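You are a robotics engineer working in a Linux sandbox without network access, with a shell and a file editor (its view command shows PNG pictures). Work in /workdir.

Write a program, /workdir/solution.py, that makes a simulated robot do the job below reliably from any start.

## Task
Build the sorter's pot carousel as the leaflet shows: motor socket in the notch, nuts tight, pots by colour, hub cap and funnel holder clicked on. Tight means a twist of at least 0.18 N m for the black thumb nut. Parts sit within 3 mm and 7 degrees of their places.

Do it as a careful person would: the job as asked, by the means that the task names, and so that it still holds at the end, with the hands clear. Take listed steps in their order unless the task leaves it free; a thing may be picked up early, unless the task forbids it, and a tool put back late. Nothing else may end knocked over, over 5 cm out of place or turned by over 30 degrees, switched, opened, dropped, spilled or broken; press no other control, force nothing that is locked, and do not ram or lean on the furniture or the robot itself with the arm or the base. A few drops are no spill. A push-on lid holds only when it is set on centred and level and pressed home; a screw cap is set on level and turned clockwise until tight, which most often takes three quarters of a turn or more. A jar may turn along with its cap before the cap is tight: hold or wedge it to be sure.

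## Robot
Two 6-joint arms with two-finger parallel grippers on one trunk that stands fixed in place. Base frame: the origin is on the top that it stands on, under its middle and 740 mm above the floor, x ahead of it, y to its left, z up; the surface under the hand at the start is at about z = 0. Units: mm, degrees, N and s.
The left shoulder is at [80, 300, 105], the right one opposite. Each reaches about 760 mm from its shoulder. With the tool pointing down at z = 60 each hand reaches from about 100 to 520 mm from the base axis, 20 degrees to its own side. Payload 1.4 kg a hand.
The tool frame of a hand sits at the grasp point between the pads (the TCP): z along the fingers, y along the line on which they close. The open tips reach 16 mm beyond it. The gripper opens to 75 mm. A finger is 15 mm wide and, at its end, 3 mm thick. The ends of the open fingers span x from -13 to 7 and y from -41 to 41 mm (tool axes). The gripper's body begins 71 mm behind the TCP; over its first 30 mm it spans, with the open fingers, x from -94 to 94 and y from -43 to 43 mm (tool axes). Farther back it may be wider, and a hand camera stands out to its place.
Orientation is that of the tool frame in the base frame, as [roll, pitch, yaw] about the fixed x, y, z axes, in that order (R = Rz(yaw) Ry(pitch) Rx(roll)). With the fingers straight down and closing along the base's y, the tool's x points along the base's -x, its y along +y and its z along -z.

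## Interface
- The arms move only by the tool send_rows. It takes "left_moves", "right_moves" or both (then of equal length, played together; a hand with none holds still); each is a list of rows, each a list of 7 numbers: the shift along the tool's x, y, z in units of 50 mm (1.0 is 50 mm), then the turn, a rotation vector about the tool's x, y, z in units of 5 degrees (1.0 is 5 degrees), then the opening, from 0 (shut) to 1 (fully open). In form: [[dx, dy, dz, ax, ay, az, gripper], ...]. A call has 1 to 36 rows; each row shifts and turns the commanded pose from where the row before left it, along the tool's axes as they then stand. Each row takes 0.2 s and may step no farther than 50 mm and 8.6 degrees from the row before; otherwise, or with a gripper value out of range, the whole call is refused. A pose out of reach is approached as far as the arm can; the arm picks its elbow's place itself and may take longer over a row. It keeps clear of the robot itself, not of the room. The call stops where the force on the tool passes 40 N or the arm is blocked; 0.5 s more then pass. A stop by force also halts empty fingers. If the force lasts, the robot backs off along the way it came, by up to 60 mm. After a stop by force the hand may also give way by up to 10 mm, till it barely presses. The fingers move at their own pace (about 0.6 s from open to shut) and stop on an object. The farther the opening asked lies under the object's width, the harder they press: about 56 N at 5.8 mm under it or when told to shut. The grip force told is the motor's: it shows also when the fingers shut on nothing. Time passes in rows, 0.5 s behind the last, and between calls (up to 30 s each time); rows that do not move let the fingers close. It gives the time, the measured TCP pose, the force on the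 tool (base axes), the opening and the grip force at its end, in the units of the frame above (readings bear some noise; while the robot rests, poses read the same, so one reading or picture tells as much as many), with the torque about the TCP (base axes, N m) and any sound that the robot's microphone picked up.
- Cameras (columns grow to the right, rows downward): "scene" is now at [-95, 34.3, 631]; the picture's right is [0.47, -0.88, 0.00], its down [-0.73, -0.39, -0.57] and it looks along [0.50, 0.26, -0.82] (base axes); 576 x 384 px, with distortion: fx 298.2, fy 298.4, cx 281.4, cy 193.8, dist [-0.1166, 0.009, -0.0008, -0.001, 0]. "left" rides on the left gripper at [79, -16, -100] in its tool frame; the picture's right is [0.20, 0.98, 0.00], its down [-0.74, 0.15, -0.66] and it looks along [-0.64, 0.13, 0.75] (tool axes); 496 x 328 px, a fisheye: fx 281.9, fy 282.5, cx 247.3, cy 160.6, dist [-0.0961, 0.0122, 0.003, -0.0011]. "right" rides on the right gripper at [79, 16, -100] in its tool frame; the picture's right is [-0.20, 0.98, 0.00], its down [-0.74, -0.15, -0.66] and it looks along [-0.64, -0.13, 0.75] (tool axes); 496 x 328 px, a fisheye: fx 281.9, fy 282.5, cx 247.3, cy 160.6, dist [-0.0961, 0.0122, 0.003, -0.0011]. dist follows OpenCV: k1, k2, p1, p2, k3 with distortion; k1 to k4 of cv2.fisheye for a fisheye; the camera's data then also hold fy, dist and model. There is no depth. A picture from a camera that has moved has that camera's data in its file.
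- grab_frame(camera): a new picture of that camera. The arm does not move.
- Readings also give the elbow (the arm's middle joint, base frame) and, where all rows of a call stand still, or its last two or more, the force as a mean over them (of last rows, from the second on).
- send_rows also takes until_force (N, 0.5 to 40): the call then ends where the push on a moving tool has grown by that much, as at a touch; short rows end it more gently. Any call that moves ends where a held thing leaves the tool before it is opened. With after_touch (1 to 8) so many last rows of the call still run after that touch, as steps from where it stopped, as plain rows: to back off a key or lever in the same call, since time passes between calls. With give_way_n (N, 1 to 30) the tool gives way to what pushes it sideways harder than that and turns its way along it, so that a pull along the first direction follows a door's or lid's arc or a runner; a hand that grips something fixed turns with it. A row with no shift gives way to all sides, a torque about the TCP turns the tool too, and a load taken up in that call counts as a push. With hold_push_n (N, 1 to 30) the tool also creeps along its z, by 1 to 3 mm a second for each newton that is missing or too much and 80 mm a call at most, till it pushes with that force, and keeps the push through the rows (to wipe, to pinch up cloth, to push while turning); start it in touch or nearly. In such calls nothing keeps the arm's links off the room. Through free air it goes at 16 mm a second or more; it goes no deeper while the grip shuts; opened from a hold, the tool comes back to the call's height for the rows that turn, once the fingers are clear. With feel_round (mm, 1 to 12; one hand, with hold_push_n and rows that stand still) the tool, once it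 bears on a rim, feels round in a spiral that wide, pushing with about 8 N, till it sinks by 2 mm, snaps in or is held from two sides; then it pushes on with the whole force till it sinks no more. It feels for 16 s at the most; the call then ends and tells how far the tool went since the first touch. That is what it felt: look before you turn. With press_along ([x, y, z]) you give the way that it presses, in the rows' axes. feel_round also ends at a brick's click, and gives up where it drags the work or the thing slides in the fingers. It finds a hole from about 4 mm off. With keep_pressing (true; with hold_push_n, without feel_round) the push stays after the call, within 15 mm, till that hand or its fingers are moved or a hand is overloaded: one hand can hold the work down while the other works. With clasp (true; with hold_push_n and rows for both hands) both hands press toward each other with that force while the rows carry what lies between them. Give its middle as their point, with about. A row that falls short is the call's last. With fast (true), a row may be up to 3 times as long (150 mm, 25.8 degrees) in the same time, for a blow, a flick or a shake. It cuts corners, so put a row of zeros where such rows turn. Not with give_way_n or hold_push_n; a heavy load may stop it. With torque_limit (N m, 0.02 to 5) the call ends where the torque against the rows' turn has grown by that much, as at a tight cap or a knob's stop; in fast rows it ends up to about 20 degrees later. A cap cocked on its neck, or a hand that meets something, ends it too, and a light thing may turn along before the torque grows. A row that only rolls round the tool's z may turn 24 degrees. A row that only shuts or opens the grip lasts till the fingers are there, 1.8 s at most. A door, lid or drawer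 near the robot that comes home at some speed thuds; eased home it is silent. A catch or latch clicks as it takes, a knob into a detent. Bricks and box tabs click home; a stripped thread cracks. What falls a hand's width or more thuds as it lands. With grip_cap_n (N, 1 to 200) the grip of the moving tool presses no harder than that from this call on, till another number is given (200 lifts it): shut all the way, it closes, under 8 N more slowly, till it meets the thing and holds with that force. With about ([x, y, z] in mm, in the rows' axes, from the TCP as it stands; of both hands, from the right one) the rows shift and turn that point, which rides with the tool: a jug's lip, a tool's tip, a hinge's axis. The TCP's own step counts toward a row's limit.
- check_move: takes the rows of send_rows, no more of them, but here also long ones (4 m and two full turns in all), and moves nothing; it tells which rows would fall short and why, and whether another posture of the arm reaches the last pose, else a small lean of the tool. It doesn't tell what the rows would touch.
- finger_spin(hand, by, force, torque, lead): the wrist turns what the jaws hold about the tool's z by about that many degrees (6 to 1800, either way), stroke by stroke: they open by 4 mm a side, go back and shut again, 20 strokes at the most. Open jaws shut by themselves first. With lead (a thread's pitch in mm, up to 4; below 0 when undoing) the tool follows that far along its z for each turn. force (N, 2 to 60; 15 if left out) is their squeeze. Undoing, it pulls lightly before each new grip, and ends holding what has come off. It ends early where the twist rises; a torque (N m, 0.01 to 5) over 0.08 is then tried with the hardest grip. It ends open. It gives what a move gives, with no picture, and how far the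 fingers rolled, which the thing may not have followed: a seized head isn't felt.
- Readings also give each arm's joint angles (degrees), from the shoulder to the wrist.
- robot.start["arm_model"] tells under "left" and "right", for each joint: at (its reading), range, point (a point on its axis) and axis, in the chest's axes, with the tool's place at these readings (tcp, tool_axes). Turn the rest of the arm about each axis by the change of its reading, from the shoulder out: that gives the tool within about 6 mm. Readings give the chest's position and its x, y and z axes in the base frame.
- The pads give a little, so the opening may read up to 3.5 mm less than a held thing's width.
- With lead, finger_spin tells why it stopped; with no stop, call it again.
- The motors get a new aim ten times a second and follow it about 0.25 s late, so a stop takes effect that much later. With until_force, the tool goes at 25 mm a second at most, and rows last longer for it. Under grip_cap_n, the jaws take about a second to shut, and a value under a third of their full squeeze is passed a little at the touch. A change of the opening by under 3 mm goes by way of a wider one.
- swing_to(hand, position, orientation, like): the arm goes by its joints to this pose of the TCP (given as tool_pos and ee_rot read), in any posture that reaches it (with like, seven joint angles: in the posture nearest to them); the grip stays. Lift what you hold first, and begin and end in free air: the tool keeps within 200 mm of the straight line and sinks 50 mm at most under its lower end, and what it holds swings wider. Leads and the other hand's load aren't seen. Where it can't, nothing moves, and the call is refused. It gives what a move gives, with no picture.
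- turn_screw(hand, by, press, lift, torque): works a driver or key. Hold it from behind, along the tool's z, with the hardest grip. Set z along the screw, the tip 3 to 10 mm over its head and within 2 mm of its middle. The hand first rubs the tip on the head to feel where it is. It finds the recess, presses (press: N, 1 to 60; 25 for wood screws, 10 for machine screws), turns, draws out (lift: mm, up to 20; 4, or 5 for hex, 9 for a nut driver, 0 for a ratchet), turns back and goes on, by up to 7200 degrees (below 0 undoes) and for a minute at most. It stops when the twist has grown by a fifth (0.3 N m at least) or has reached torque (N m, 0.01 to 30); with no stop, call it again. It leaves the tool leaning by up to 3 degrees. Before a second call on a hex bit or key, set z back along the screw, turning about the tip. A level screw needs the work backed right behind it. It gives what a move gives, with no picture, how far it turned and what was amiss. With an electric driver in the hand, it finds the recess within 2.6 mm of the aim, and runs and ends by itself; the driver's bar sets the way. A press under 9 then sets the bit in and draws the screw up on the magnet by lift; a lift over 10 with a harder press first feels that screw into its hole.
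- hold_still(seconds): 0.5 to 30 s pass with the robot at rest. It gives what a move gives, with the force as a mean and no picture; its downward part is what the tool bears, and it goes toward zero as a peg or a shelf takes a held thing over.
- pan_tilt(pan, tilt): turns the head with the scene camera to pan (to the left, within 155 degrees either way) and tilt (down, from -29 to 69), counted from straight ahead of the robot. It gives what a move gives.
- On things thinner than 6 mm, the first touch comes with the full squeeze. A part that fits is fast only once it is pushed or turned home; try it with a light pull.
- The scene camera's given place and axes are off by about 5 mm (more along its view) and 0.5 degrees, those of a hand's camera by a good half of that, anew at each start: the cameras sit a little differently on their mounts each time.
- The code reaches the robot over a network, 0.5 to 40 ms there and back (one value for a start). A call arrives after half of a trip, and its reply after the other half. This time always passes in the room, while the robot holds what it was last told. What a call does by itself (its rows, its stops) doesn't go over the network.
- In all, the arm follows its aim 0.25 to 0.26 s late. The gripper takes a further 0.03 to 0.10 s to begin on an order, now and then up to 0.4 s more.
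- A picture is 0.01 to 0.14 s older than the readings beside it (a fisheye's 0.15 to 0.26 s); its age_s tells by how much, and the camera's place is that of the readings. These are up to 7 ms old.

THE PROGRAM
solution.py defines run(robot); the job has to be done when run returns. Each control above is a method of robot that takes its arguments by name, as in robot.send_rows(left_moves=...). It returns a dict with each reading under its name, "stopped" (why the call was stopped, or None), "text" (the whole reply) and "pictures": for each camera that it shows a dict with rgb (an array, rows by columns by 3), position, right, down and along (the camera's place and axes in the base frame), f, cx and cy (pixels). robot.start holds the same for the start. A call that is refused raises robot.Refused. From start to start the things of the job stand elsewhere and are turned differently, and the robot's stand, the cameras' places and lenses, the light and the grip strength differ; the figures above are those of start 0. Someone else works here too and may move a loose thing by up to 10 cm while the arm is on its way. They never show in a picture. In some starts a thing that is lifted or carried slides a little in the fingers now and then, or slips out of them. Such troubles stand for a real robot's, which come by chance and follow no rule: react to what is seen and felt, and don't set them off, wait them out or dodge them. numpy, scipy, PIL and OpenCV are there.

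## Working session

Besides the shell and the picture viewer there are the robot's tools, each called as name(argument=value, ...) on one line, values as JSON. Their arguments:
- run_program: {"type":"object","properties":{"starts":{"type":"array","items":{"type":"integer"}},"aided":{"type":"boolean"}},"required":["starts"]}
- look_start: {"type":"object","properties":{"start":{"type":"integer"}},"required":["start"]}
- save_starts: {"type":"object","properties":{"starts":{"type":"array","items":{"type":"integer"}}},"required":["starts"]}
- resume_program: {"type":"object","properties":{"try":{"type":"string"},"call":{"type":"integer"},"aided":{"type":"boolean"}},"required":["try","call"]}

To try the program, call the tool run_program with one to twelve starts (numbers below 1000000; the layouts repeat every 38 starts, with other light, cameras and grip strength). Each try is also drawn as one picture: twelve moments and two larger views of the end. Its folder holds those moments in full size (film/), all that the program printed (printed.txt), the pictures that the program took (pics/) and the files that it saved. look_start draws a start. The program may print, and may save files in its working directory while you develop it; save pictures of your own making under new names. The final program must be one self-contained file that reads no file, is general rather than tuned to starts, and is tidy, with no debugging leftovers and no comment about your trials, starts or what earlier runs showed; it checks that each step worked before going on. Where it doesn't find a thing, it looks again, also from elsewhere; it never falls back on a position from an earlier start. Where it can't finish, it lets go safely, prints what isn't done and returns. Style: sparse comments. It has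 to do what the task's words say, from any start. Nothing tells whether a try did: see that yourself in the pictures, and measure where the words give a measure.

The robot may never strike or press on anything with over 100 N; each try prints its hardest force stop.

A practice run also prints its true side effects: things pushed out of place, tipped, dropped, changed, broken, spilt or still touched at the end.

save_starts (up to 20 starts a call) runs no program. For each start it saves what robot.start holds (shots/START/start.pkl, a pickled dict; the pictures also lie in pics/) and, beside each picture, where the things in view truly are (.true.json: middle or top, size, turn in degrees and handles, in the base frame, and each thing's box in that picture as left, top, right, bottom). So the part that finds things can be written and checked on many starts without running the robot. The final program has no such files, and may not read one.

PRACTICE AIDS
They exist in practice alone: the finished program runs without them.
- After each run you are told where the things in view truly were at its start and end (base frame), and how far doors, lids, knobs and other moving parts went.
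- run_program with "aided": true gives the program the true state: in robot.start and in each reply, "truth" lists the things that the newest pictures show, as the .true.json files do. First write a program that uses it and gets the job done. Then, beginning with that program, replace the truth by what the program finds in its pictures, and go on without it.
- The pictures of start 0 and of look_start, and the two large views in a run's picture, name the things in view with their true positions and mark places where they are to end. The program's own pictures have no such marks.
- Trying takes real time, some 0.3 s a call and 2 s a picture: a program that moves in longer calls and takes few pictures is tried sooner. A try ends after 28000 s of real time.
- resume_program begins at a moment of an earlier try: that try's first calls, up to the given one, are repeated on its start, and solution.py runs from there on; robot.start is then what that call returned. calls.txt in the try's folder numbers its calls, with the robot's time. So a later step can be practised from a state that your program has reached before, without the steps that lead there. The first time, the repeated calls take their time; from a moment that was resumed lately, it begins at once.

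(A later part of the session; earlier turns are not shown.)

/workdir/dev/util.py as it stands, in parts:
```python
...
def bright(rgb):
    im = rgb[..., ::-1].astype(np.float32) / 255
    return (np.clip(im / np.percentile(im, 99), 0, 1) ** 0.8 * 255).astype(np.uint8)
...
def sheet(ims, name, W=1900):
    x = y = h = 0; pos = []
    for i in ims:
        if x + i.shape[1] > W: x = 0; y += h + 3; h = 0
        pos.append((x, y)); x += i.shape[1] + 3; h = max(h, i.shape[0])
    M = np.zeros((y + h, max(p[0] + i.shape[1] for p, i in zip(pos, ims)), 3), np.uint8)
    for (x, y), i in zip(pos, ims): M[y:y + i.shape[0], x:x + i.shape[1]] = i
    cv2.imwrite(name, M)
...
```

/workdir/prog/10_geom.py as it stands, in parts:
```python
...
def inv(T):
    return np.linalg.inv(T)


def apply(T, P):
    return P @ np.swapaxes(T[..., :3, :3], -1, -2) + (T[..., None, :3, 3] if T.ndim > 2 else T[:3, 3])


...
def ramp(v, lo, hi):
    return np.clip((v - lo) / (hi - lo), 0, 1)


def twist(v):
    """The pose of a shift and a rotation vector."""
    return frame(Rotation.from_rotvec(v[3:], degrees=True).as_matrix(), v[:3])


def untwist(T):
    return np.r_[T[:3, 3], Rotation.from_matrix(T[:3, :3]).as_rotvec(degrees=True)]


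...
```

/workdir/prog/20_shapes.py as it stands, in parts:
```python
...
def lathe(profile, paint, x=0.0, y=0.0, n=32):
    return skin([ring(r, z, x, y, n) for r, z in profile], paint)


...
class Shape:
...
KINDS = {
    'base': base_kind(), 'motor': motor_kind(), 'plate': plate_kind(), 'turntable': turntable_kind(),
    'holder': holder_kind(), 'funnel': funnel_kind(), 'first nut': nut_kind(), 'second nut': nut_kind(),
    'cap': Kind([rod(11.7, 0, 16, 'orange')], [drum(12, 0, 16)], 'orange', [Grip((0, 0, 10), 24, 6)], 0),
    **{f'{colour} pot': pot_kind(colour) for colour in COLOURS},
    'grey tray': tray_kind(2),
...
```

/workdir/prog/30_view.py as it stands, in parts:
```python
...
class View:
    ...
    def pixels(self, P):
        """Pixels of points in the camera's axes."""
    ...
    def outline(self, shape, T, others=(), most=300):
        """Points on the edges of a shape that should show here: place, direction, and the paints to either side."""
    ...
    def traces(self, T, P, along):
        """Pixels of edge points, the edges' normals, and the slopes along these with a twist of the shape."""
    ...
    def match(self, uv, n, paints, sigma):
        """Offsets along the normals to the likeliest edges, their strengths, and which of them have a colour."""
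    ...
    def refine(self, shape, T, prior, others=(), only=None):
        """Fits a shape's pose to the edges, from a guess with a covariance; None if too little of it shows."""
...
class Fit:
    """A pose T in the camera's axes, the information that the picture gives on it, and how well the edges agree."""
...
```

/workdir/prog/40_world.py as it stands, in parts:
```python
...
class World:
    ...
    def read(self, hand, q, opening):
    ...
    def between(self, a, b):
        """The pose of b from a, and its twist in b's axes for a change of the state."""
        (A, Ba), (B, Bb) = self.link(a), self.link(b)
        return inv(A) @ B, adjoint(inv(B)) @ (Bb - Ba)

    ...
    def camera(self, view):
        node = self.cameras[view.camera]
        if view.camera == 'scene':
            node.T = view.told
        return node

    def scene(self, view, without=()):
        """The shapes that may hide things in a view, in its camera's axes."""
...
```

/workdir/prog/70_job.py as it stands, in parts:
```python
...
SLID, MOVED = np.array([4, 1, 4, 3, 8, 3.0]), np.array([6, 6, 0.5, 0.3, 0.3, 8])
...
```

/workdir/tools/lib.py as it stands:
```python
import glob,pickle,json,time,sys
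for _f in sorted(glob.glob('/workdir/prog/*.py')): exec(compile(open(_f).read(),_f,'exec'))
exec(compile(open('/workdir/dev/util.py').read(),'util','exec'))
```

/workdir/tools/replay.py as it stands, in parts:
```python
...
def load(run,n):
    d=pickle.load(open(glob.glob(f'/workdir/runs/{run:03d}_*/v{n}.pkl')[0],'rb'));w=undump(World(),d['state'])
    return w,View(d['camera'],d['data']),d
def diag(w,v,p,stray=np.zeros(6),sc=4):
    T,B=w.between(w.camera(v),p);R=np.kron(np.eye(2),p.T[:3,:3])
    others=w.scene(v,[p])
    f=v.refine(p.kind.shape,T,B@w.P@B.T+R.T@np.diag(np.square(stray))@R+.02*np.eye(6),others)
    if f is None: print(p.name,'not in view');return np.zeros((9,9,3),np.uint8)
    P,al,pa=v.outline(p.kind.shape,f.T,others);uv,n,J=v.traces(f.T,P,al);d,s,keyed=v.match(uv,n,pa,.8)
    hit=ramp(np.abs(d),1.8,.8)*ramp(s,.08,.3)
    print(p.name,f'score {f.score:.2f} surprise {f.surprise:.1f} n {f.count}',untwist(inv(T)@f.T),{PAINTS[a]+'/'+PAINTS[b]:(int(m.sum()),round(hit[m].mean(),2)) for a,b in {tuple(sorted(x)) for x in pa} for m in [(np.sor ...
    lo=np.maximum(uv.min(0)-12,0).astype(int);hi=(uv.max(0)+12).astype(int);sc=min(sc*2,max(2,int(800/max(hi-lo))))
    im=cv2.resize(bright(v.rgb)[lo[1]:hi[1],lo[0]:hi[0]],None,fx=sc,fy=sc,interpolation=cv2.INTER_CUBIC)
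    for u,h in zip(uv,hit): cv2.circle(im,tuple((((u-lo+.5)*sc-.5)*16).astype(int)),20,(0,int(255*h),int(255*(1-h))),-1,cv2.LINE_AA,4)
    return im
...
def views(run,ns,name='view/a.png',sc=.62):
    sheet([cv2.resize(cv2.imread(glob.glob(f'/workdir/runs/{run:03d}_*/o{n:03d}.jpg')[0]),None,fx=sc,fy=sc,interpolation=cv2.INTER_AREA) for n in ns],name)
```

resume_program(try="013_start33", call=80, aided=true)

```text
start 33: the program ran to its end; ended at 1104 s after 626 calls; force stops 0; side effects: none; picture: runs/015_start33/film.png
truly, at the start (base frame, mm): carousel base middle [371.0, 232.0, 94.0], turned 13.0 degrees; stepper motor middle [126.0, 34.0, 49.0], turned 85.0 degrees; motor plate middle [342.0, 2.0, 15.0], turned -90.0 degrees; turntable middle [388.0, 575.0, 15.0], turned -90.0 degrees; red sorting pot middle [248.0, 548.0, 22.0], turned -90.0 degrees; yellow sorting pot middle [324.0, 446.0, 22.0], turned -103.0 degrees; green sorting pot middle [62.0, 452.0, 18.0], turned 129.0 degrees; blue sorting pot middle [254.0, 463.0, 22.0], turned -90.0 degrees; feed funnel middle [438.0, -121.0, 31.0], turned -90.0 degrees; black thumb nut middle [243.0, 9.0, 11.0], turned -21.0 degrees; black thumb nut middle [195.0, -71.0, 7.0], turned -55.0 degrees; hub cap middle [419.0, 459.0, 12.0], turned -108.0 degrees; funnel holder middle [435.0, -3.0, 14.0], turned -90.0 degrees; teal club t-shirt middle [331.0, -342.0, 39.0], its own corners (two of the hem, then the upper outer ends) [[412.0, -347.0, 6.0], [336.0, -365.0, 5.0], [315.0, -244.0, 5.0], [392.0, -415.0, 7.0]], the middle of its top edge [239.0, -290.0, 6.0], 17% lying open; shirt basket middle [340.0, -332.0, 40.0], turned 180.0 degrees; grey pot tray middle [350.0, 533.0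, 5.0], turned -90.0 degrees
truly, at the end (base frame, mm): carousel base middle [372.0, 232.0, 94.0], turned 12.0 degrees; stepper motor middle [348.0, 223.0, 70.0], turned 12.0 degrees; turntable middle [347.0, 227.0, 98.0], turned -167.0 degrees; red sorting pot middle [248.0, 548.0, 22.0], turned -90.0 degrees; yellow sorting pot middle [324.0, 446.0, 22.0], turned -103.0 degrees; green sorting pot middle [62.0, 452.0, 18.0], turned 129.0 degrees; blue sorting pot middle [254.0, 463.0, 22.0], turned -90.0 degrees; feed funnel middle [438.0, -121.0, 31.0], turned -90.0 degrees; hub cap middle [347.0, 231.0, 122.0], turned -116.0 degrees; funnel holder middle [435.0, -3.0, 14.0], turned -90.0 degrees; grey pot tray middle [350.0, 533.0, 5.0], turned -90.0 degrees; green plug middle [260.0, 732.0, 7.0], turned 180.0 degrees; blue plug middle [207.0, 734.0, 7.0], turned -180.0 degrees; yellow plug middle [155.0, 732.0, 7.0], turned 180.0 degrees; teal club t-shirt middle [331.0, -342.0, 39.0], its own corners (two of the hem, then the upper outer ends) [[412.0, -347.0, 6.0], [336.0, -365.0, 5.0], [315.0, -244.0, 5.0], [392.0, -415.0, 7.0]], the middle of its top edge [239.0, -290.0, 6.0], 17% lying open; shirt basket middle [340.0, -332.0, 40.0], turned 180.0 degrees
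turnta 0.89/0, yellow* 0.62/0  turnta~[ 0.8 -0.4  1.6] MISSED motor
  look 667 l turnta 0.90/0, motor 0.85/0, cap* 0.92/6  turnta~[ 0.1 -0.1  2. ] motor~[-0.2  0.8  0.4]
[667] gate 20 [0 0] [ 0.24  0.12 18.05 -0.18 -0.31  0.29]
[668] down [-0.25  0.35  1.02 -0.09 -0.17  0.17]
[669] press 5 [-0.14  0.39  0.11  0.04 -0.11  0.2 ] [-0.03  0.16 -0.2   0.12 -0.09  0.17]
  look 671 l turnta 0.90/0, motor 0.57/2, yellow* 0.65/0, cap* 0.89/2  turnta~[-0.2 -0.1  1.2] motor~[0.2 0.6 0.4]
[671] end [ 0.74 -0.12  0.2  -0.06 -0.22  0.17]
  look 674 l turnta 0.89/2, cap* 0.92/0  turnta~[-0.1 -0.   1. ]
[674] released True [-0.35 -0.04  0.04  0.01 -0.08  0.14]
CK 674 cap  t=0 cpu=27
[674] leg cap left 0.04 False
  look 676 l base 0.93/0, cap* 0.88/0  cap~[-0.5  0.8 -0.2]
  look 678 l base 0.92/0, yellow* 1.00/1, cap* 0.77/1  cap~[-0.7  0.7 -0.3]
  look 680 l base 0.86/0, yellow 0.94/2, cap* 0.59/1  cap~[-0.9  0.7 -0.3]
[681] gripped 22.9 24
  look 683 l base 0.93/1, yellow 1.00/0, redpot* 0.86/1, cap* 0.93/1  cap~[ 0.5  1.5 -2.4]
  look 685 l turnta 0.97/4, motor 0.76/0, cap* 0.57/2  cap~[ 1.5  1.1 -2.5] motor~[-0.1  0.8  0.4]
  look 687 l turnta 0.97/2, motor* 0.64/1, cap* 0.63/0  cap~[ 0.8  1.5 -2.7] motor~[0.9 5.  0.5]
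  look 690 l turnta 0.96/27, holder 0.93/4, cap* 0.69/1  cap~[ 1.3  2.3 -3.3] MISSED motor
[690] gate 9 [0 0] [-3.66 -0.32  5.45 -0.53  0.02 -1.07]
[691] down [-1.95  0.72  4.95  0.58  0.22  0.09]
[692] press 6 [-2.66  1.29  3.63  0.62  0.42  0.09] [-0.24 -0.28 -0.63  0.27  0.36 -0.14]
[693] press 12 [-3.06  1.07  2.45  0.53  0.48  0.13] [-0.28 -0.26 -0.39  0.08  0.42 -0.14]
[694] press 18 [-3.45  1.28  1.66  0.5   0.6  -0.01] [-0.25 -0.17 -0.33 -0.04  0.55 -0.24]
[695] press 24 [-3.58  1.16  0.68  0.43  0.65 -0.01] [-0.24 -0.14 -0.15 -0.19  0.6  -0.23]
[696] press 30 [-3.54  0.04 -2.04 -0.17  0.62 -0.03] [-0.23  0.19  0.15 -0.23  0.63 -0.23]
[697] press 36 [-3.94  0.17 -4.58 -0.56  0.64  0.  ] [-0.27  0.6   0.3  -0.39  0.7  -0.23]
  look 699 l turnta 0.97/6, holder 0.93/1, cap* 0.77/0  cap~[ 1.   2.1 -3.4] MISSED motor
[699] end [-2.9   0.72  4.32  0.64  0.16  0.14]
  look 702 l turnta 0.96/6  MISSED cap
[702] released False [ 0.  0.  0.  0. -0.  0.]
CK 702 blue pot  t=0 cpu=29
[702] leg blue pot left 0.1 False
  look 704 l base 0.76/2, turnta 0.87/2, bluepo* 0.60/2, redpot* 0.86/1, yellow 0.96/2  blue p~[0.1 1.3 0.4]
  look 706 l base 0.89/1, redpot* 0.77/2, yellow 0.96/3  MISSED blue pot
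TROUBLE the blue pot is not where it was
CK 706 end  t=0 cpu=30
```

```bash
cd /workdir && grep -v "^  look" runs/015_start33/printed.txt | cut -c1-190 | awk 'NR<48 || /tight|stroke|CK|gate|STOP|started|released|leg/' | head -110; sed -n '/CK [0-9]* turntable/,/667/p' runs/015_start33/printed.txt | cut -c1-200
```

```text
CK 80 first nut  t=0 cpu=0
[80] leg first nut left 1.37 False
[87] gripped 24.9 25.5
[97] gate 6.5 [0 0] [ 0.61  0.15  5.78 -0.07  0.1  -0.02]
[99] started 4 [  0.03  -0.55   4.79  -0.43   0.17 -85.25]
[102] released True [-0.02 -0.28 -0.03  0.01  0.04 -0.01]
CK 102 tighten  t=0 cpu=3
[102] stroke left 37.5 37.5
[110] turn 0 4 30.0 5.33 24.6 [ 0.2  -0.22  0.48 -0.39  0.19 -0.21] [0.02, 0.16, 0.09]
[116] turn 1 4 60.0 5.41 24.6 [ 0.26 -0.23  0.82 -0.63  0.4  -0.58] [0.1, 0.3, 0.07]
[120] turn 2 4 90.0 5.33 24.6 [ 0.14 -0.34  0.92 -0.76  0.21 -0.48] [0.04, 0.42, 0.11]
[126] turn 3 4 120.0 5.19 24.6 [ 0.16 -0.46  0.79 -0.67  0.07 -0.56] [0.0, 0.04, 0.1]
[130] turn 4 4 150.0 5.11 24.9 [ 0.14 -0.31  0.96 -0.8   0.18 -0.65] [0.03, 0.49, 0.13]
[136] turn 5 4 180.0 5.05 24.9 [ 0.12 -0.57  0.9  -0.72  0.32 -0.78] [-0.02, 0.06, 0.11]
[140] turn 6 4 210.0 4.97 24.9 [ 0.22 -0.18  0.69 -0.55  0.3  -0.37] [0.1, 0.51, 0.09]
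[146] turn 7 4 240.0 4.91 24.9 [ 0.2  -0.44  0.94 -0.82  0.3  -0.45] [0.07, 0.11, 0.09]
[150] turn 8 4 270.0 4.83 24.9 [ 0.07 -0.28  0.77 -0.69  0.21 -0.44] [0.01, 0.34, 0.07]
[156] turn 9 4 300.0 4.74 24.9 [ 0.25 -0.32  0.7  -0.66  0.3  -0.24] [0.03, 0.29, 0.05]
[160] turn 10 4 330.0 4.66 24.9 [ 0.16 -0.42  1.01 -0.89  0.3  -0.64] [-0.08, 0.06, 0.06]
[166] turn 11 4 360.0 4.58 24.9 [ 0.15 -0.62  1.   -0.77  0.2  -0.77] [-0.02, 0.15, 0.03]
[170] turn 12 4 390.0 4.49 24.6 [ 0.17 -0.22  0.73 -0.67  0.4  -0.06] [0.0, 0.3, 0.02]
[176] turn 13 4 420.0 4.43 24.6 [ 0.25 -0.58  0.96 -0.82  0.09 -0.73] [0.03, 0.08, 0.11]
[180] turn 14 4 450.0 4.34 24.6 [ 0.2  -0.51  0.89 -0.7   0.32 -0.62] [0.05, 0.04, 0.06]
[186] turn 15 4 480.0 4.24 24.6 [ 0.22 -0.52  0.82 -0.67  0.33 -0.43] [0.07, 0.11, 0.1]
[190] turn 16 4 510.0 4.16 24.6 [ 0.2  -0.28  0.82 -0.65  0.3  -0.32] [0.04, 0.31, 0.05]
[196] turn 17 4 540.0 4.08 24.6 [ 0.13 -0.73  1.08 -0.87  0.35 -0.97] [-0.12, -0.3, 0.08]
[200] turn 18 4 570.0 4.0 24.6 [ 0.13 -0.63  1.16 -1.    0.23 -0.78] [0.0, -0.02, 0.07]
[206] turn 19 4 600.0 3.89 24.6 [ 0.1  -0.51  0.77 -0.6   0.21 -0.44] [0.1, 0.17, 0.08]
[210] turn 20 4 630.0 3.81 24.4 [ 0.25 -0.53  1.05 -0.84  0.34 -0.74] [0.0, -0.02, 0.07]
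[216] turn 21 4 660.0 3.73 24.4 [ 0.1  -0.53  0.97 -0.79  0.35 -0.77] [-0.02, 0.13, 0.07]
[220] turn 22 4 690.0 3.65 24.4 [ 0.14 -0.63  1.1  -0.9   0.23 -0.57] [-0.17, -0.08, -0.03]
[226] turn 23 4 720.0 3.59 24.4 [ 0.22 -0.58  0.95 -0.78  0.44 -0.73] [0.0, -0.25, 0.04]
[230] turn 24 4 750.0 3.5 24.1 [ 0.18 -0.61  1.01 -0.91  0.41 -0.53] [-0.09, 0.11, 0.06]
[236] turn 25 4 780.0 3.44 24.1 [ 0.17 -0.56  0.99 -0.87  0.51 -0.33] [-0.01, 0.06, 0.03]
[240] turn 26 4 810.0 3.36 24.1 [ 0.1  -0.48  0.85 -0.63  0.35 -0.62] [0.03, -0.09, 0.03]
[246] turn 27 4 840.0 3.34 24.1 [ 0.26 -0.64  0.92 -0.77  0.56 -0.58] [0.01, 0.02, 0.08]
[250] turn 28 4 870.0 3.26 24.1 [ 0.21 -0.49  0.83 -0.73  0.63 -0.28] [0.03, 0.18, 0.08]
[256] turn 29 4 900.0 3.19 24.1 [ 0.3  -0.73  0.59 -0.39  0.44 -0.32] [0.15, 0.09, 0.09]
[260] turn 30 4 930.0 3.1 24.1 [ 0.1  -0.54  0.84 -0.66  0.64 -0.43] [-0.06, 0.01, 0.0]
[266] turn 31 4 960.0 3.04 24.1 [ 0.26 -0.6   0.97 -0.86  0.31 -0.46] [-0.03, 0.14, 0.09]
[270] turn 32 4 990.0 2.96 24.1 [ 0.28 -0.66  0.85 -0.67  0.52 -0.56] [0.09, 0.19, 0.09]
[276] turn 33 4 1020.0 2.87 24.1 [ 0.16 -0.76  0.99 -0.81  0.34 -0.71] [-0.05, -0.5, 0.07]
[280] turn 34 4 1050.0 2.79 24.1 [ 0.22 -0.68  0.8  -0.61  0.45 -0.5 ] [-0.02, 0.03, 0.06]
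[286] turn 35 4 1080.0 2.79 24.1 [ 0.17 -0.71  0.96 -0.88  0.01 -0.14] [0.18, 0.34, 0.08]
[290] turn 36 4 1110.0 2.71 24.1 [ 0.29 -0.66  1.1  -0.93  0.56 -0.55] [0.0, 0.11, 0.11]
[296] turn 37 4 1140.0 2.58 24.1 [ 0.18 -0.69  0.92 -0.81  0.34 -0.29] [0.08, 0.29, 0.09]
[300] turn 38 4 1170.0 2.49 24.1 [ 0.15 -0.69  0.83 -0.73  0.45 -0.39] [0.0, -0.02, 0.06]
   STOP 470 send_rows stopped in row 4 (left hand): the torque grew by the amount asked; the commanded pose is now the measured one
   STOP 476 send_rows stopped in row 3 (left hand): the torque grew by the amount asked; the commanded pose is now the measured one
[480] tight [-0.05 -0.02 -0.25  0.   -0.01  0.  ]
CK 480 second nut  t=0 cpu=17
[480] leg second nut left 0.57 False
[499] gate 6.5 [0 0] [-0.76 -0.47  4.84  0.28  0.3  -0.03]
[501] started 8 [ -1.11  -0.07   5.08   0.06   0.01 -35.28]
[504] released True [-0.64 -0.06  0.01 -0.01 -0.06  0.03]
CK 504 tighten  t=0 cpu=19
[504] stroke left 90.0 90.0
   STOP 638 send_rows stopped in row 11 (left hand): the torque grew by the amount asked; the commanded pose is now the measured one
   STOP 644 send_rows stopped in row 3 (left hand): the torque grew by the amount asked; the commanded pose is now the measured one
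[648] tight [-0.07 -0.02 -0.04 -0.   -0.02  0.  ]
CK 648 turntable  t=0 cpu=25
[648] leg turntable left 0.08 False
[667] gate 20 [0 0] [ 0.24  0.12 18.05 -0.18 -0.31  0.29]
[674] released True [-0.35 -0.04  0.04  0.01 -0.08  0.14]
CK 674 cap  t=0 cpu=27
[674] leg cap left 0.04 False
[690] gate 9 [0 0] [-3.66 -0.32  5.45 -0.53  0.02 -1.07]
[702] released False [ 0.  0.  0.  0. -0.  0.]
CK 702 blue pot  t=0 cpu=29
[702] leg blue pot left 0.1 False
CK 706 end  t=0 cpu=30
CK 648 turntable  t=0 cpu=25
[648] leg turntable left 0.08 False
  look 651 l turnta* 0.95/2  turnta~[-0.   2.   0.1]
  look 653 l turnta 0.92/5, cap* 0.93/1  turnta~[0.2 0.7 0.1]
  look 655 l turnta 0.90/5, redpot* 1.00/0, cap* 0.82/1  turnta~[0.3 1.1 0.2]
[657] gripped 33.3 34
  look 659 l turnta 0.89/0  turnta~[-0.5  0.3  0.7]
  look 661 l turnta 0.87/0  turnta~[0.1 0.6 0.7] MISSED motor
  look 663 l turnta 0.89/0, yellow* 0.62/0  turnta~[ 0.8 -0.4  1.6] MISSED motor
  look 667 l turnta 0.90/0, motor 0.85/0, cap* 0.92/6  turnta~[ 0.1 -0.1  2. ] motor~[-0.2  0.8  0.4]
```

```bash
cd /workdir && python3 -c "
exec(open('tools/replay.py').read().replace('__main__','x'))
views(15,[660,662,667,674,678,680,683,687,690,699,704,706])" 2>&1 | tail -3; ls runs/015_start33/o6[4-6]*
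```

```text
    ~~~~~^^^^^^^^^^^^^^^^^^^^^^^^^^^^^^^^^^^^^^^^^^^^^^^^^^^^^^
  File "<string>", line 26, in views
IndexError: list index out of range
runs/015_start33/o641.jpg
runs/015_start33/o648.jpg
runs/015_start33/o651.jpg
runs/015_start33/o653.jpg
runs/015_start33/o655.jpg
runs/015_start33/o659.jpg
runs/015_start33/o661.jpg
runs/015_start33/o663.jpg
runs/015_start33/o667.jpg
```

```bash
cd /workdir && python3 -c "
exec(open('tools/replay.py').read().replace('__main__','x'))
views(15,[661,663,667,674,678,680,683,687,690,699,704,706])"
```

```text
(no output)
```

View /workdir/view/a.png

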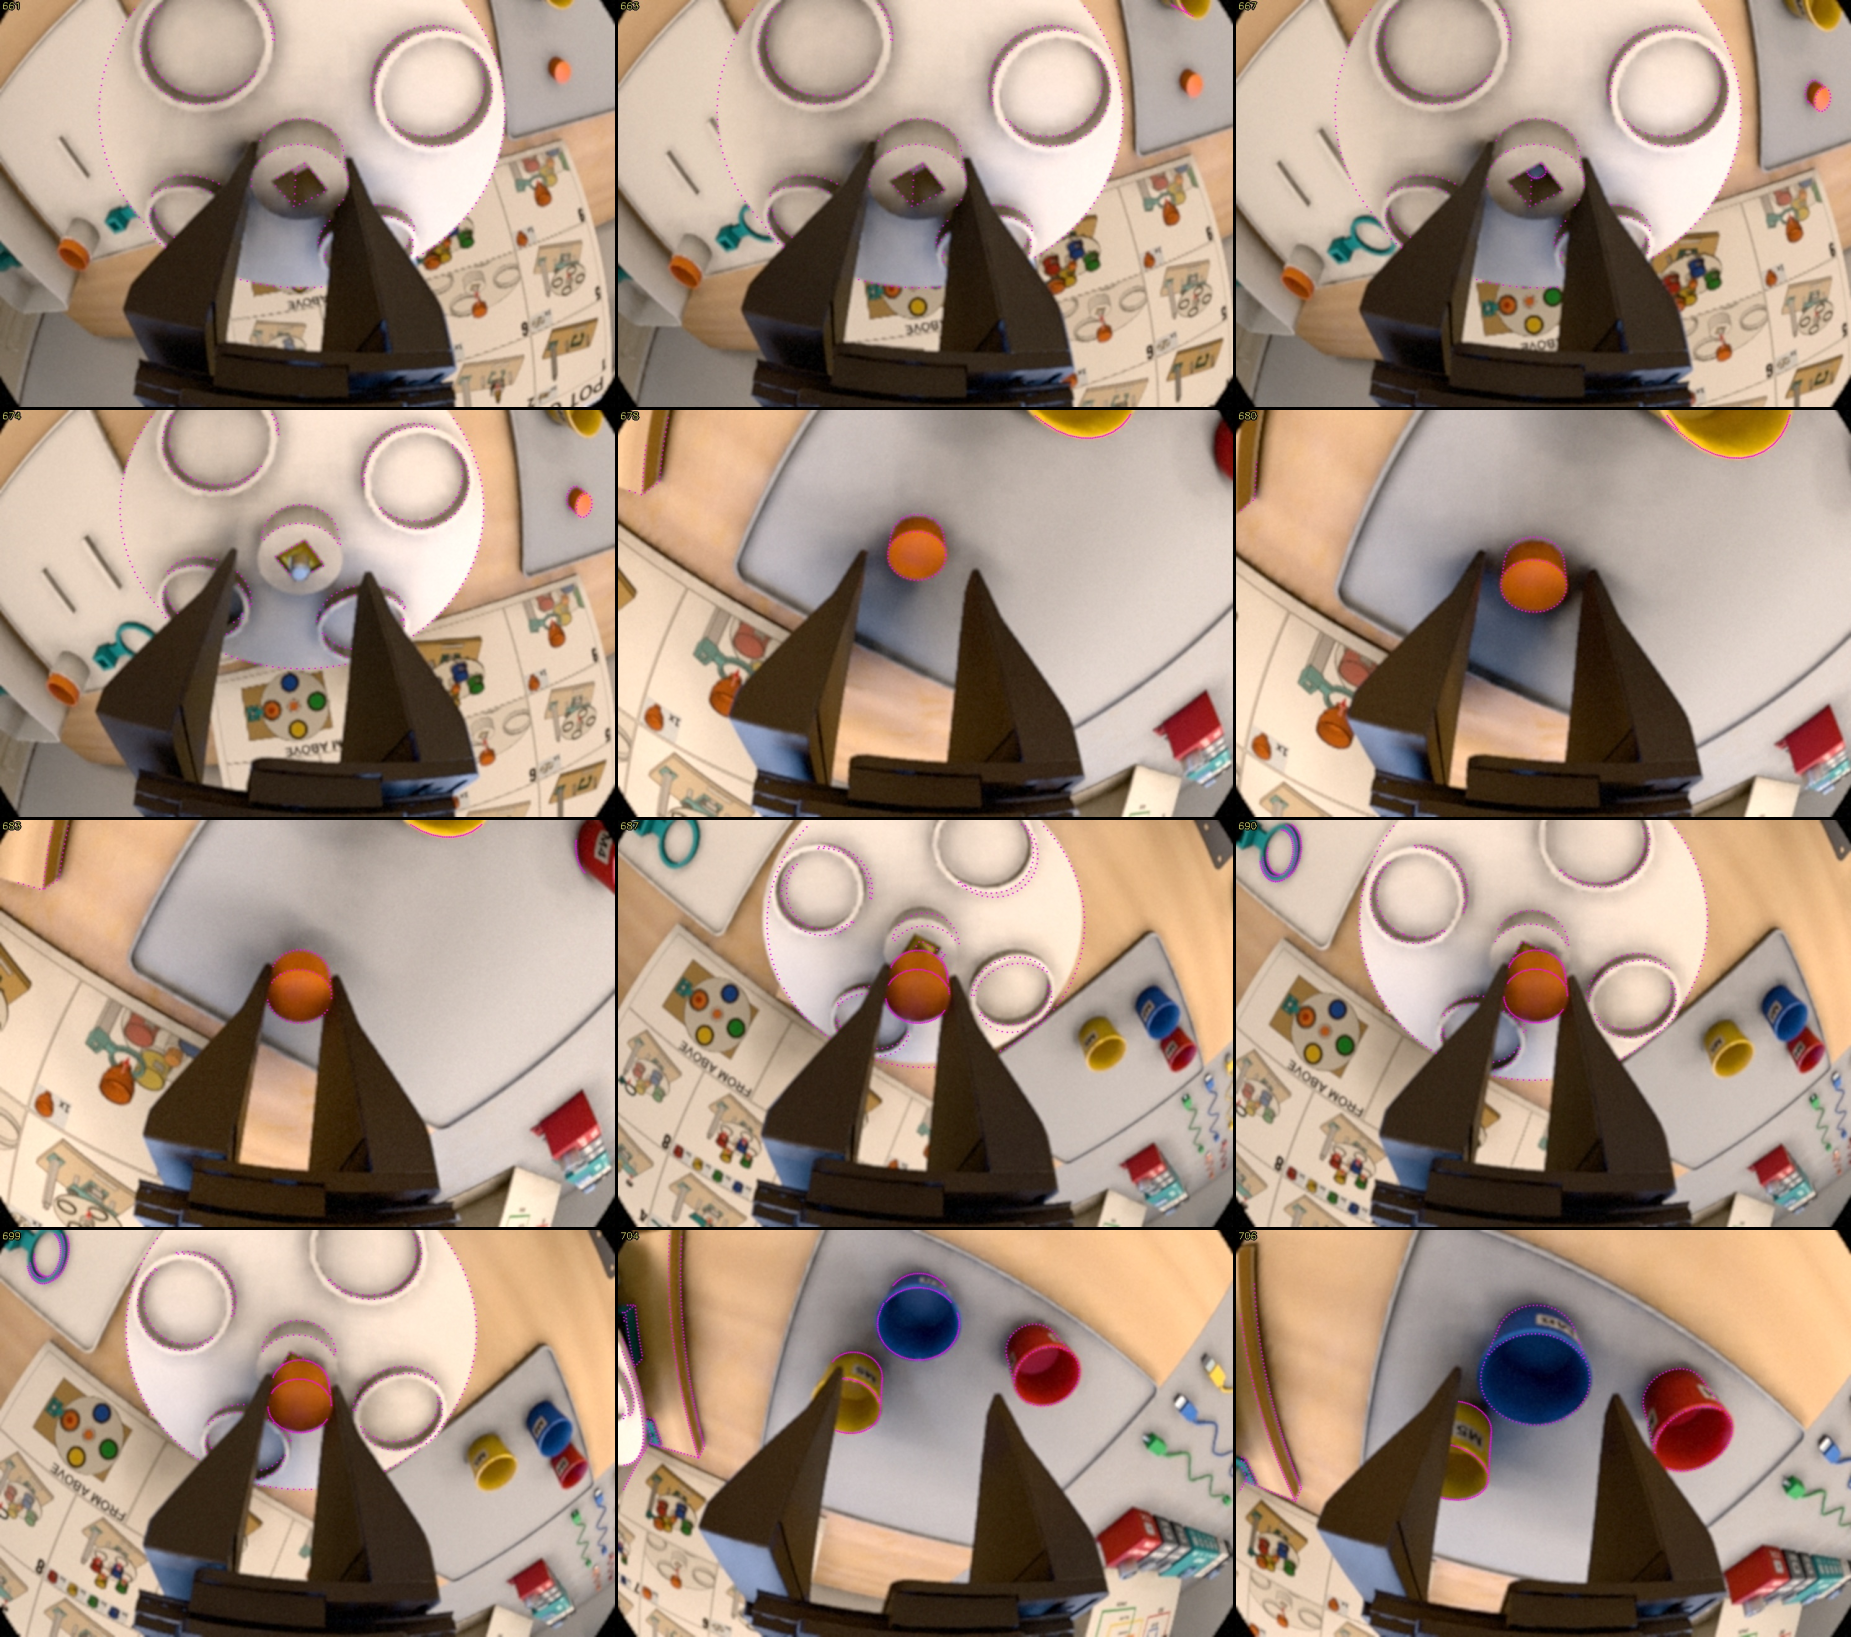

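```bash
cd /workdir && python3 -c "
exec(open('tools/replay.py').read().replace('__main__','x'))
ims=[]
for n,k in [(676,'cap'),(678,'cap'),(680,'cap'),(683,'cap'),(685,'cap'),(702,'cap'),(704,'blue pot'),(706,'blue pot'),(706,'red pot')]:
    w,v,d=load(15,n); i=diag(w,v,w.parts[k],MOVED*.3);ims.append(cv2.resize(i,None,fx=560/max(i.shape),fy=560/max(i.shape)))
    if k=='blue pot':
        u=v.pixels(apply(w.between(w.camera(v),w.parts[k])[0],np.array([0,0,20.]))).astype(int);print(v.hsv[u[1]-40:u[1]+40:10,u[0]])
sheet(ims,'view/a.png',1700)
print({t['name']:t['size'] for t in d['truth']})" | sed 's/np.float64//g' | cut -c1-250; cat runs/015_start33/printed.txt | grep -B8 -A6 "STOP" | cut -c1-170 | grep -v look
```

```text
cap score 0.87 surprise 0.3 n 103 [ 0.45 -0.04  0.2   0.09  0.1   0.22] {'none/orange': (78, (0.86)), 'orange/orange': (25, (0.96))}
cap score 0.81 surprise 0.6 n 142 [ 0.05 -0.67  0.11  0.07  0.13  1.07] {'none/orange': (108, (0.78)), 'orange/orange': (34, (0.78))}
cap score 0.60 surprise 0.5 n 160 [0.29 0.02 0.15 0.03 0.18 0.25] {'none/orange': (123, (0.56)), 'orange/orange': (39, (0.83))}
cap score 0.66 surprise 3.1 n 137 [-0.61  0.37 -0.38  0.67  1.56  0.65] {'orange/dark': (22, (0.71)), 'none/orange': (80, (0.61)), 'orange/orange': (38, (0.92))}
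cap score 0.56 surprise 0.3 n 134 [-0.36  0.25  0.08  0.23  0.26  0.3 ] {'orange/dark': (14, (0.57)), 'orange/plain': (50, (0.84)), 'none/orange': (28, (0.07)), 'orange/orange': (39, (0.38))}
cap score 0.41 surprise 6.0 n 124 [-0.37  4.74  0.21 -0.06 -0.07  0.21] {'orange/plain': (85, (0.4)), 'orange/brass': (15, (0.72)), 'orange/orange': (31, (0.05))}
blue pot score 0.61 surprise 0.5 n 156 [ 0.28  0.51 -0.15 -0.14 -0.11  0.22] {'blue/blue': (40, (0.92)), 'none/blue': (117, (0.58))}
[[  9.7    0.08   0.58]
 [228.39   0.47   0.31]
 [217.57   0.73   0.61]
 [218.95   0.7    0.38]
 [217.46   0.81   0.32]
 [225.35   0.88   0.16]
 [231.12   0.87   0.17]
 [218.93   0.92   0.28]]
blue pot score 0.45 surprise 0.6 n 252 [ 0.17  0.48 -0.01 -0.15 -0.1  -0.21] {'blue/blue': (58, (0.99)), 'none/blue': (191, (0.41))}
[[222.02   0.72   0.31]
 [225.2    0.46   0.39]
 [215.34   0.93   0.31]
 [217.06   0.9    0.27]
 [220.24   0.89   0.23]
 [236.64   0.82   0.11]
 [231.24   0.83   0.15]
 [225.09   0.89   0.19]]
red pot score 0.76 surprise 2.5 n 201 [-0.66  0.81 -0.06 -0.06 -0.34  0.04] {'none/red': (154, (0.74)), 'red/red': (48, (1.0))}
{'carousel base': [220.0, 140.0, 187.0], 'stepper motor': [42.0, 49.0, 97.0], 'motor plate': [124.0, 42.0, 6.0], 'turntable': [176.0, 176.0, 22.0], 'red sorting pot': [46.0, 44.0, 36.0], 'yellow sorting pot': [46.0, 44.0, 36.0], 'green sorting pot': 
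[446] turn 67 4 2040.0 -0.09 24.1 [-0.   -0.73  0.58 -0.41  0.55 -0.31] [0.03, 0.19, 0.07]
[450] turn 68 4 2070.0 0.0 24.1 [-0.12 -0.87  0.89 -0.65  0.56 -0.82] [-0.2, -0.12, 0.06]
[456] turn 69 4 2100.0 -0.18 24.1 [ 0.23 -0.75  0.71 -0.52  0.69 -0.51] [-0.13, -0.28, 0.09]
[460] turn 70 4 2130.0 0.0 24.1 [-0.01 -0.81  0.89 -0.77  0.38 -0.72] [0.04, 0.3, 0.04]
[466] turn 71 4 2160.0 -0.22 24.1 [ 0.05 -0.7   0.64 -0.38  0.6  -0.95] [0.15, 0.08, 0.09]
   STOP 470 send_rows stopped in row 4 (left hand): the torque grew by the amount asked; the commanded pose is now the measured one
   TEXT 470 send_rows stopped in row 4 (left hand): the torque grew by the amount asked; the commanded pose is now the measured one
[470] turn 72 2 2175.0 -0.0 24.4 [ 0.05 -0.04 -0.04 -0.03 -0.03  0.2 ] [-0.11, 0.15, -0.14]
   STOP 476 send_rows stopped in row 3 (left hand): the torque grew by the amount asked; the commanded pose is now the measured one
   TEXT 476 send_rows stopped in row 3 (left hand): the torque grew by the amount asked; the commanded pose is now the measured one
[476] turn 73 1 2182.5 -0.29 24.6 [ 0.05 -0.04 -0.04 -0.03 -0.03  0.2 ] [-0.3, 0.47, -0.21]
[480] tight [-0.05 -0.02 -0.25  0.   -0.01  0.  ]
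CK 480 second nut  t=0 cpu=17
[480] leg second nut left 0.57 False
--
[612] turn 20 11 1732.5 0.91 24.6 [ 0.37  0.41  0.97 -0.6   0.15  0.79] [0.22, 0.36, 0.05]
[618] turn 21 11 1815.0 0.75 24.4 [ 0.37  0.22  0.91 -0.39 -0.02  0.5 ] [0.18, 0.11, 0.04]
[622] turn 22 11 1897.5 0.52 24.4 [ 0.47  0.38  1.14 -0.82  0.4   0.78] [0.27, 0.19, 0.15]
[628] turn 23 11 1980.0 0.28 24.9 [ 0.43  0.36  0.9  -0.46  0.12  0.65] [0.22, 0.26, 0.05]
[632] turn 24 11 2062.5 0.05 24.6 [ 0.61  0.73  0.97 -0.57  0.12  0.96] [0.25, 0.31, 0.07]
   STOP 638 send_rows stopped in row 11 (left hand): the torque grew by the amount asked; the commanded pose is now the measured one
   TEXT 638 send_rows stopped in row 11 (left hand): the torque grew by the amount asked; the commanded pose is now the measured one
[638] turn 25 9 2130.0 0.02 24.1 [ 0.04 -0.03 -0.04 -0.12 -0.12  0.12] [-0.14, -0.03, -0.07]
   STOP 644 send_rows stopped in row 3 (left hand): the torque grew by the amount asked; the commanded pose is now the measured one
   TEXT 644 send_rows stopped in row 3 (left hand): the torque grew by the amount asked; the commanded pose is now the measured one
[644] turn 26 0 2130.0 -0.01 24.4 [ 0.04 -0.03 -0.04 -0.12 -0.12  0.12] [-0.05, -0.05, -0.2]
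[648] tight [-0.07 -0.02 -0.04 -0.   -0.02  0.  ]
CK 648 turntable  t=0 cpu=25
[648] leg turntable left 0.08 False
```

View /workdir/view/a.png

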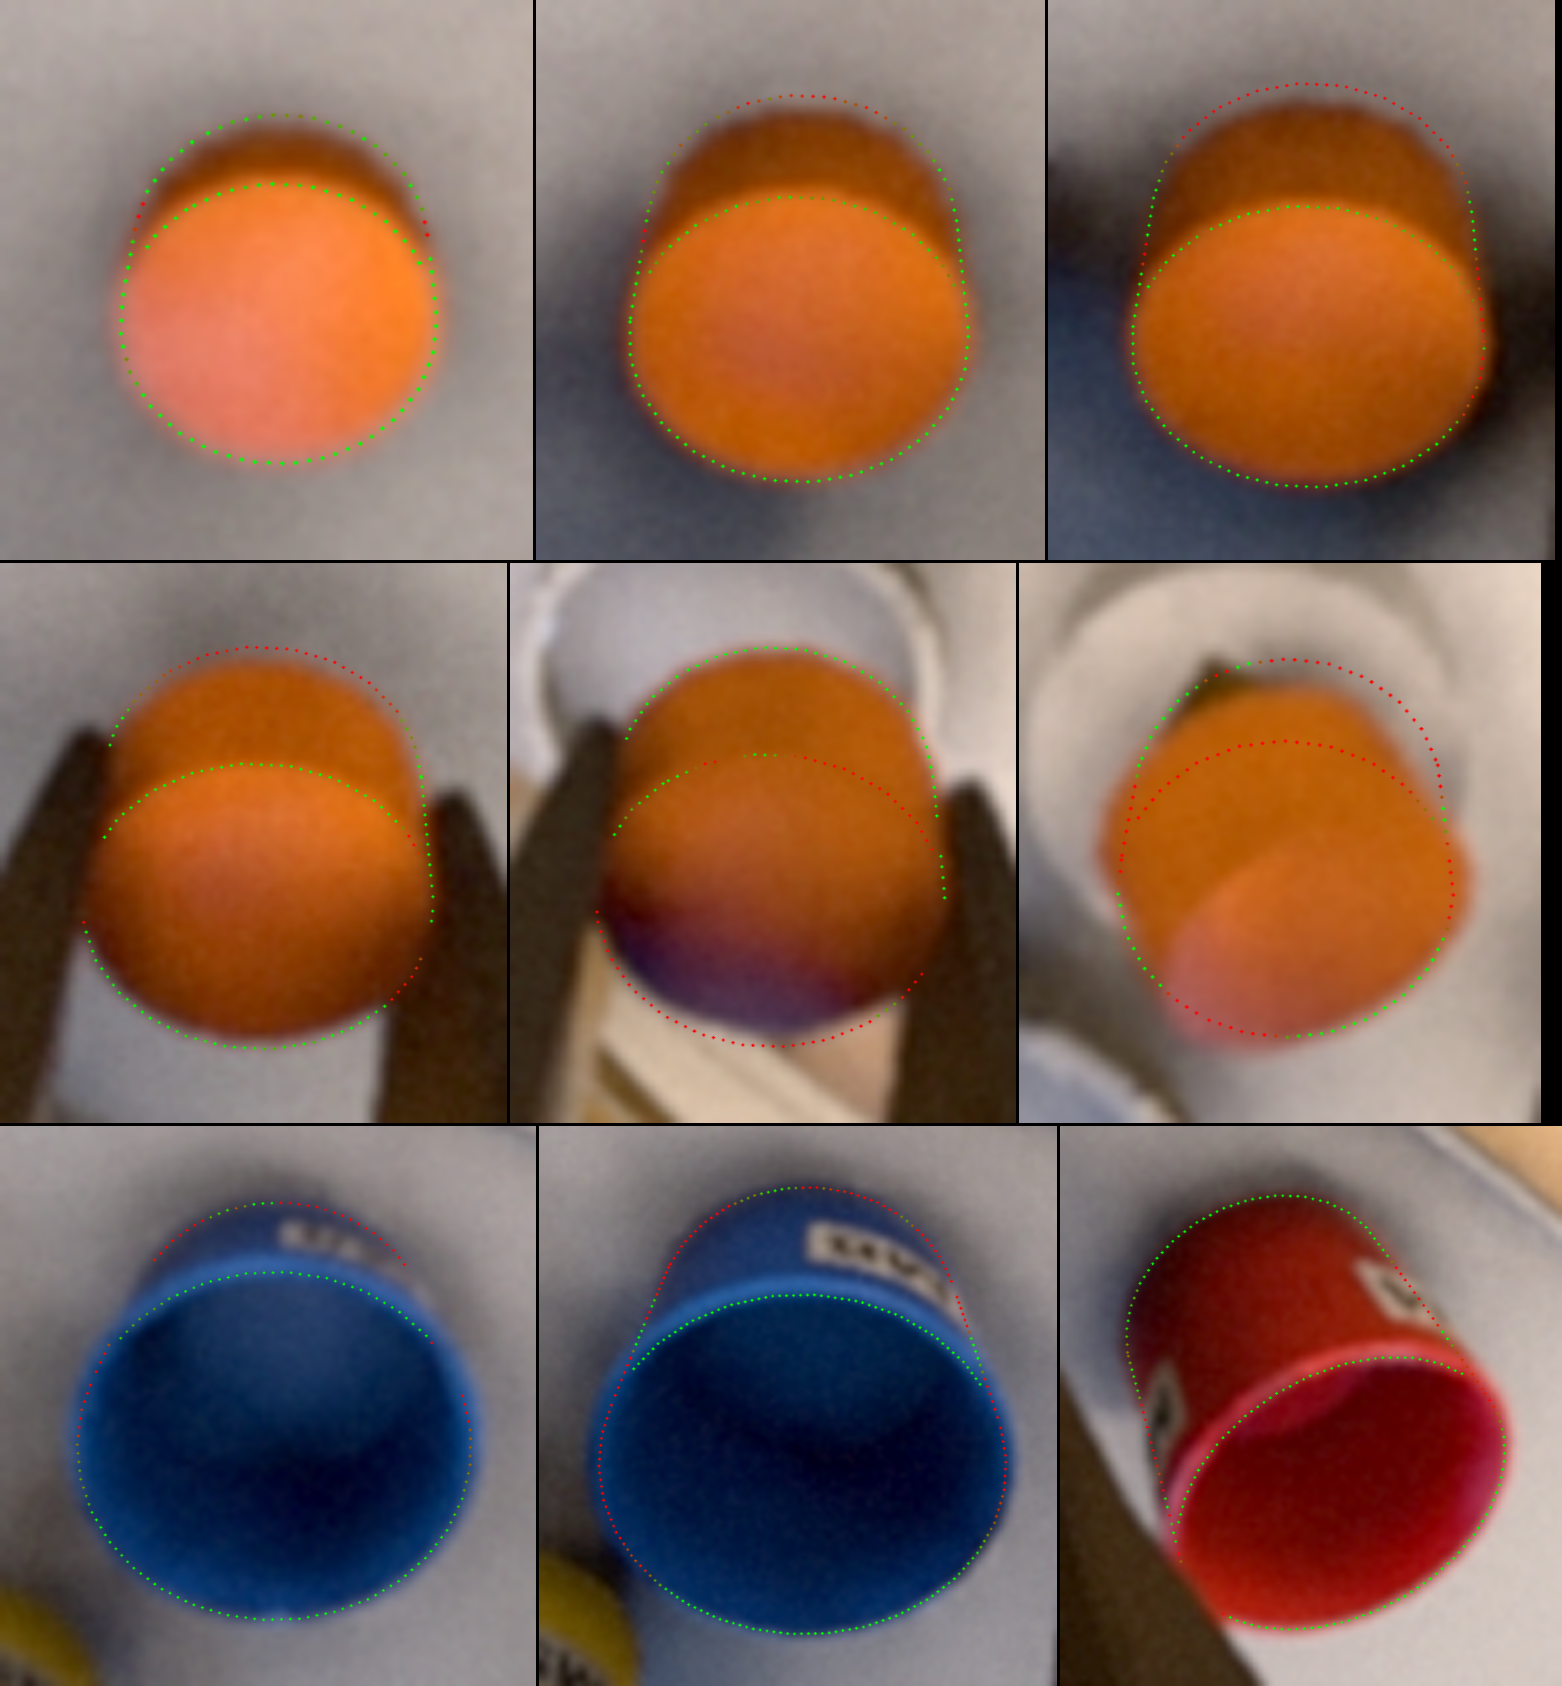

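```bash
cd /workdir && cat > tools/dims.py <<'E'
exec(open('/workdir/tools/replay.py').read().replace('__main__','x'))
def fitdims(make,p0,views,steps=(.8,.4,.2,.1),stray=np.array([1,1,.5,1,1,1.]),fixed=()):
    """views: (run,n,part). make(name,**p) gives a Shape."""
    D=[]
    for run,n,k in views:
        w,v,d=load(run,n);p=w.parts[k];T,B=w.between(w.camera(v),p)
        D.append([k,v,T,B@w.P@B.T+np.diag(stray**2),w.scene(v,[p]),T])
    def cost(p,keep=False):
        tot=0
        for e in D:
            k,v,T,prior,others,last=e;sh=make(k,**p)
            if keep: f=v.refine(sh,T,prior,others)
            else: f=Fit(v,T,untwist(inv(T)@last),prior,lambda y:v.outline(sh,T@twist(y),others),1.2)
            if f is None or f.count==0: continue
            if keep: e[5]=f.T
            P,al,pa=v.outline(sh,f.T,others);uv,n,J=v.traces(f.T,P,al);d,s,keyed=v.match(uv,n,pa,.8)
            tot+=np.mean(np.exp(-d**2/.6)*ramp(s,.05,.3))-.004*f.surprise
        return tot/len(D)
    p=dict(p0);cost(p,True)
    for st in steps:
        for rep in range(2):
            best=cost(p)
            for key in p:
                if key in fixed: continue
                for sg in (1,-1):
                    moved=False
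                    while True:
                        t={**p,key:p[key]+sg*st};c=cost(t)
                        if c>best+1e-4: p,best,moved=t,c,True
                        else: break
                    if moved: break
            cost(p,True)
        print(st,round(best,3),{k:round(x,2) for k,x in p.items()},flush=True)
    return p
def show(views,stray=MOVED*.3,size=500):
    ims=[]
    for run,n,k in views:
        w,v,d=load(run,n);i=diag(w,v,w.parts[k],stray);ims.append(cv2.resize(i,None,fx=size/max(i.shape),fy=size/max(i.shape)))
    sheet(ims,'view/a.png',1600)
E
sed -i 's/round(hit\[m\].mean(),2)/round(float(hit[m].mean()),2)/' tools/replay.py
export OMP_NUM_THREADS=1 OPENBLAS_NUM_THREADS=1
python3 -c "
exec(open('tools/dims.py').read())
def make(k,r,h,rb,zb): return Shape([lathe([(0,0),(rb,0),(rb,zb),(r,zb),(r,h),(0,h)],'orange')])
fitdims(make,dict(r=12,h=16,rb=8,zb=4),[(15,n,'cap') for n in (653,655,667,674,676,678,680,683)],stray=np.array([2,2,.5,1,1,1.]),fixed=['h'])" &
python3 -c "
exec(open('tools/dims.py').read())
def make(k,r0,r1,t,h,rl,zl): return Shape([lathe([(0,0),(r0,0),(r1,h-zl),(rl,h-zl),(rl,h),(rl-t,h),(r0-1.5,2),(0,2)],k.split()[0])])
fitdims(make,dict(r0=20,r1=21.7,t=2,h=36,rl=22.3,zl=2),[(15,704,'blue pot'),(15,706,'blue pot'),(15,706,'red pot'),(15,704,'red pot'),(15,706,'yellow pot'),(15,704,'yellow pot'),(15,690,'yellow pot'),(15,690,'blue pot')],fixed=['h'])"; wait
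python3 -c "
import json;print({t['name']:t['size'] for t in json.load(open('shots/7/pics/000_scene.true.json'))['things']})" 2>/dev/null || python3 -c "
import json;print({t['name']:t['size'] for t in json.load(open('shots/7/pics/000_scene.true.json'))})"
```

```text
0.8 0.839 {'r': 12, 'h': 16, 'rb': 8, 'zb': 4}
0.4 0.866 {'r': 11.6, 'h': 16, 'rb': 8.4, 'zb': 3.2}
0.8 0.613 {'r0': 19.2, 'r1': 22.5, 't': -0.4, 'h': 36, 'rl': 22.3, 'zl': 2.8}
0.2 0.878 {'r': 11.8, 'h': 16, 'rb': 8.2, 'zb': 3.4}
0.1 0.88 {'r': 11.7, 'h': 16, 'rb': 8.2, 'zb': 3.2}
0.4 0.622 {'r0': 19.6, 'r1': 22.1, 't': -0.4, 'h': 36, 'rl': 22.3, 'zl': 3.2}
0.2 0.662 {'r0': 19.8, 'r1': 22.3, 't': -0.0, 'h': 36, 'rl': 22.5, 'zl': 3.0}
0.1 0.647 {'r0': 19.8, 'r1': 22.4, 't': -0.0, 'h': 36, 'rl': 22.5, 'zl': 2.9}Traceback (most recent call last):
  File "<string>", line 2, in <module>
    import json;print({t['name']:t['size'] for t in json.load(open('shots/7/pics/000_scene.true.json'))})
                       ~^^^^^^^^
TypeError: string indices must be integers, not 'str'
```

```bash
cd /workdir && export OMP_NUM_THREADS=1 OPENBLAS_NUM_THREADS=1
python3 -c "
exec(open('tools/dims.py').read())
ims=[]
for n,k in [(706,'blue pot'),(706,'red pot'),(704,'yellow pot'),(690,'yellow pot')]:
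    w,v,d=load(15,n);u=v.pixels(apply(w.between(w.camera(v),w.parts[k])[0],KINDS[k].shape.points));lo=np.maximum(u.min(0)-8,0).astype(int);hi=(u.max(0)+8).astype(int)
    i=bright(v.rgb)[lo[1]:hi[1],lo[0]:hi[0]].astype(np.float32);i=(255*(i/255)**.6).astype(np.uint8);ims.append(cv2.resize(i,None,fx=700/max(i.shape),fy=700/max(i.shape),interpolation=cv2.INTER_CUBIC))
sheet(ims,'view/a.png',1500)
print({t['name']:t['size'] for t in d['truth']})
def make(k,r0,r1,t,h): return Shape([lathe([(0,0),(r0,0),(r1,h),(r1-t,h),(r0-1.5,2),(0,2)],k.split()[0])])
V=[(15,704,'blue pot'),(15,706,'blue pot'),(15,706,'red pot'),(15,704,'red pot'),(15,706,'yellow pot'),(15,704,'yellow pot')]
fitdims(make,dict(r0=19.6,r1=22.8,t=2,h=36),V,steps=(.3,.15),fixed=['h'])
"
```

```text
Traceback (most recent call last):
  File "<string>", line 8, in <module>
    print({t['name']:t['size'] for t in d['truth']})
                     ~^^^^^^^^
KeyError: 'size'
```

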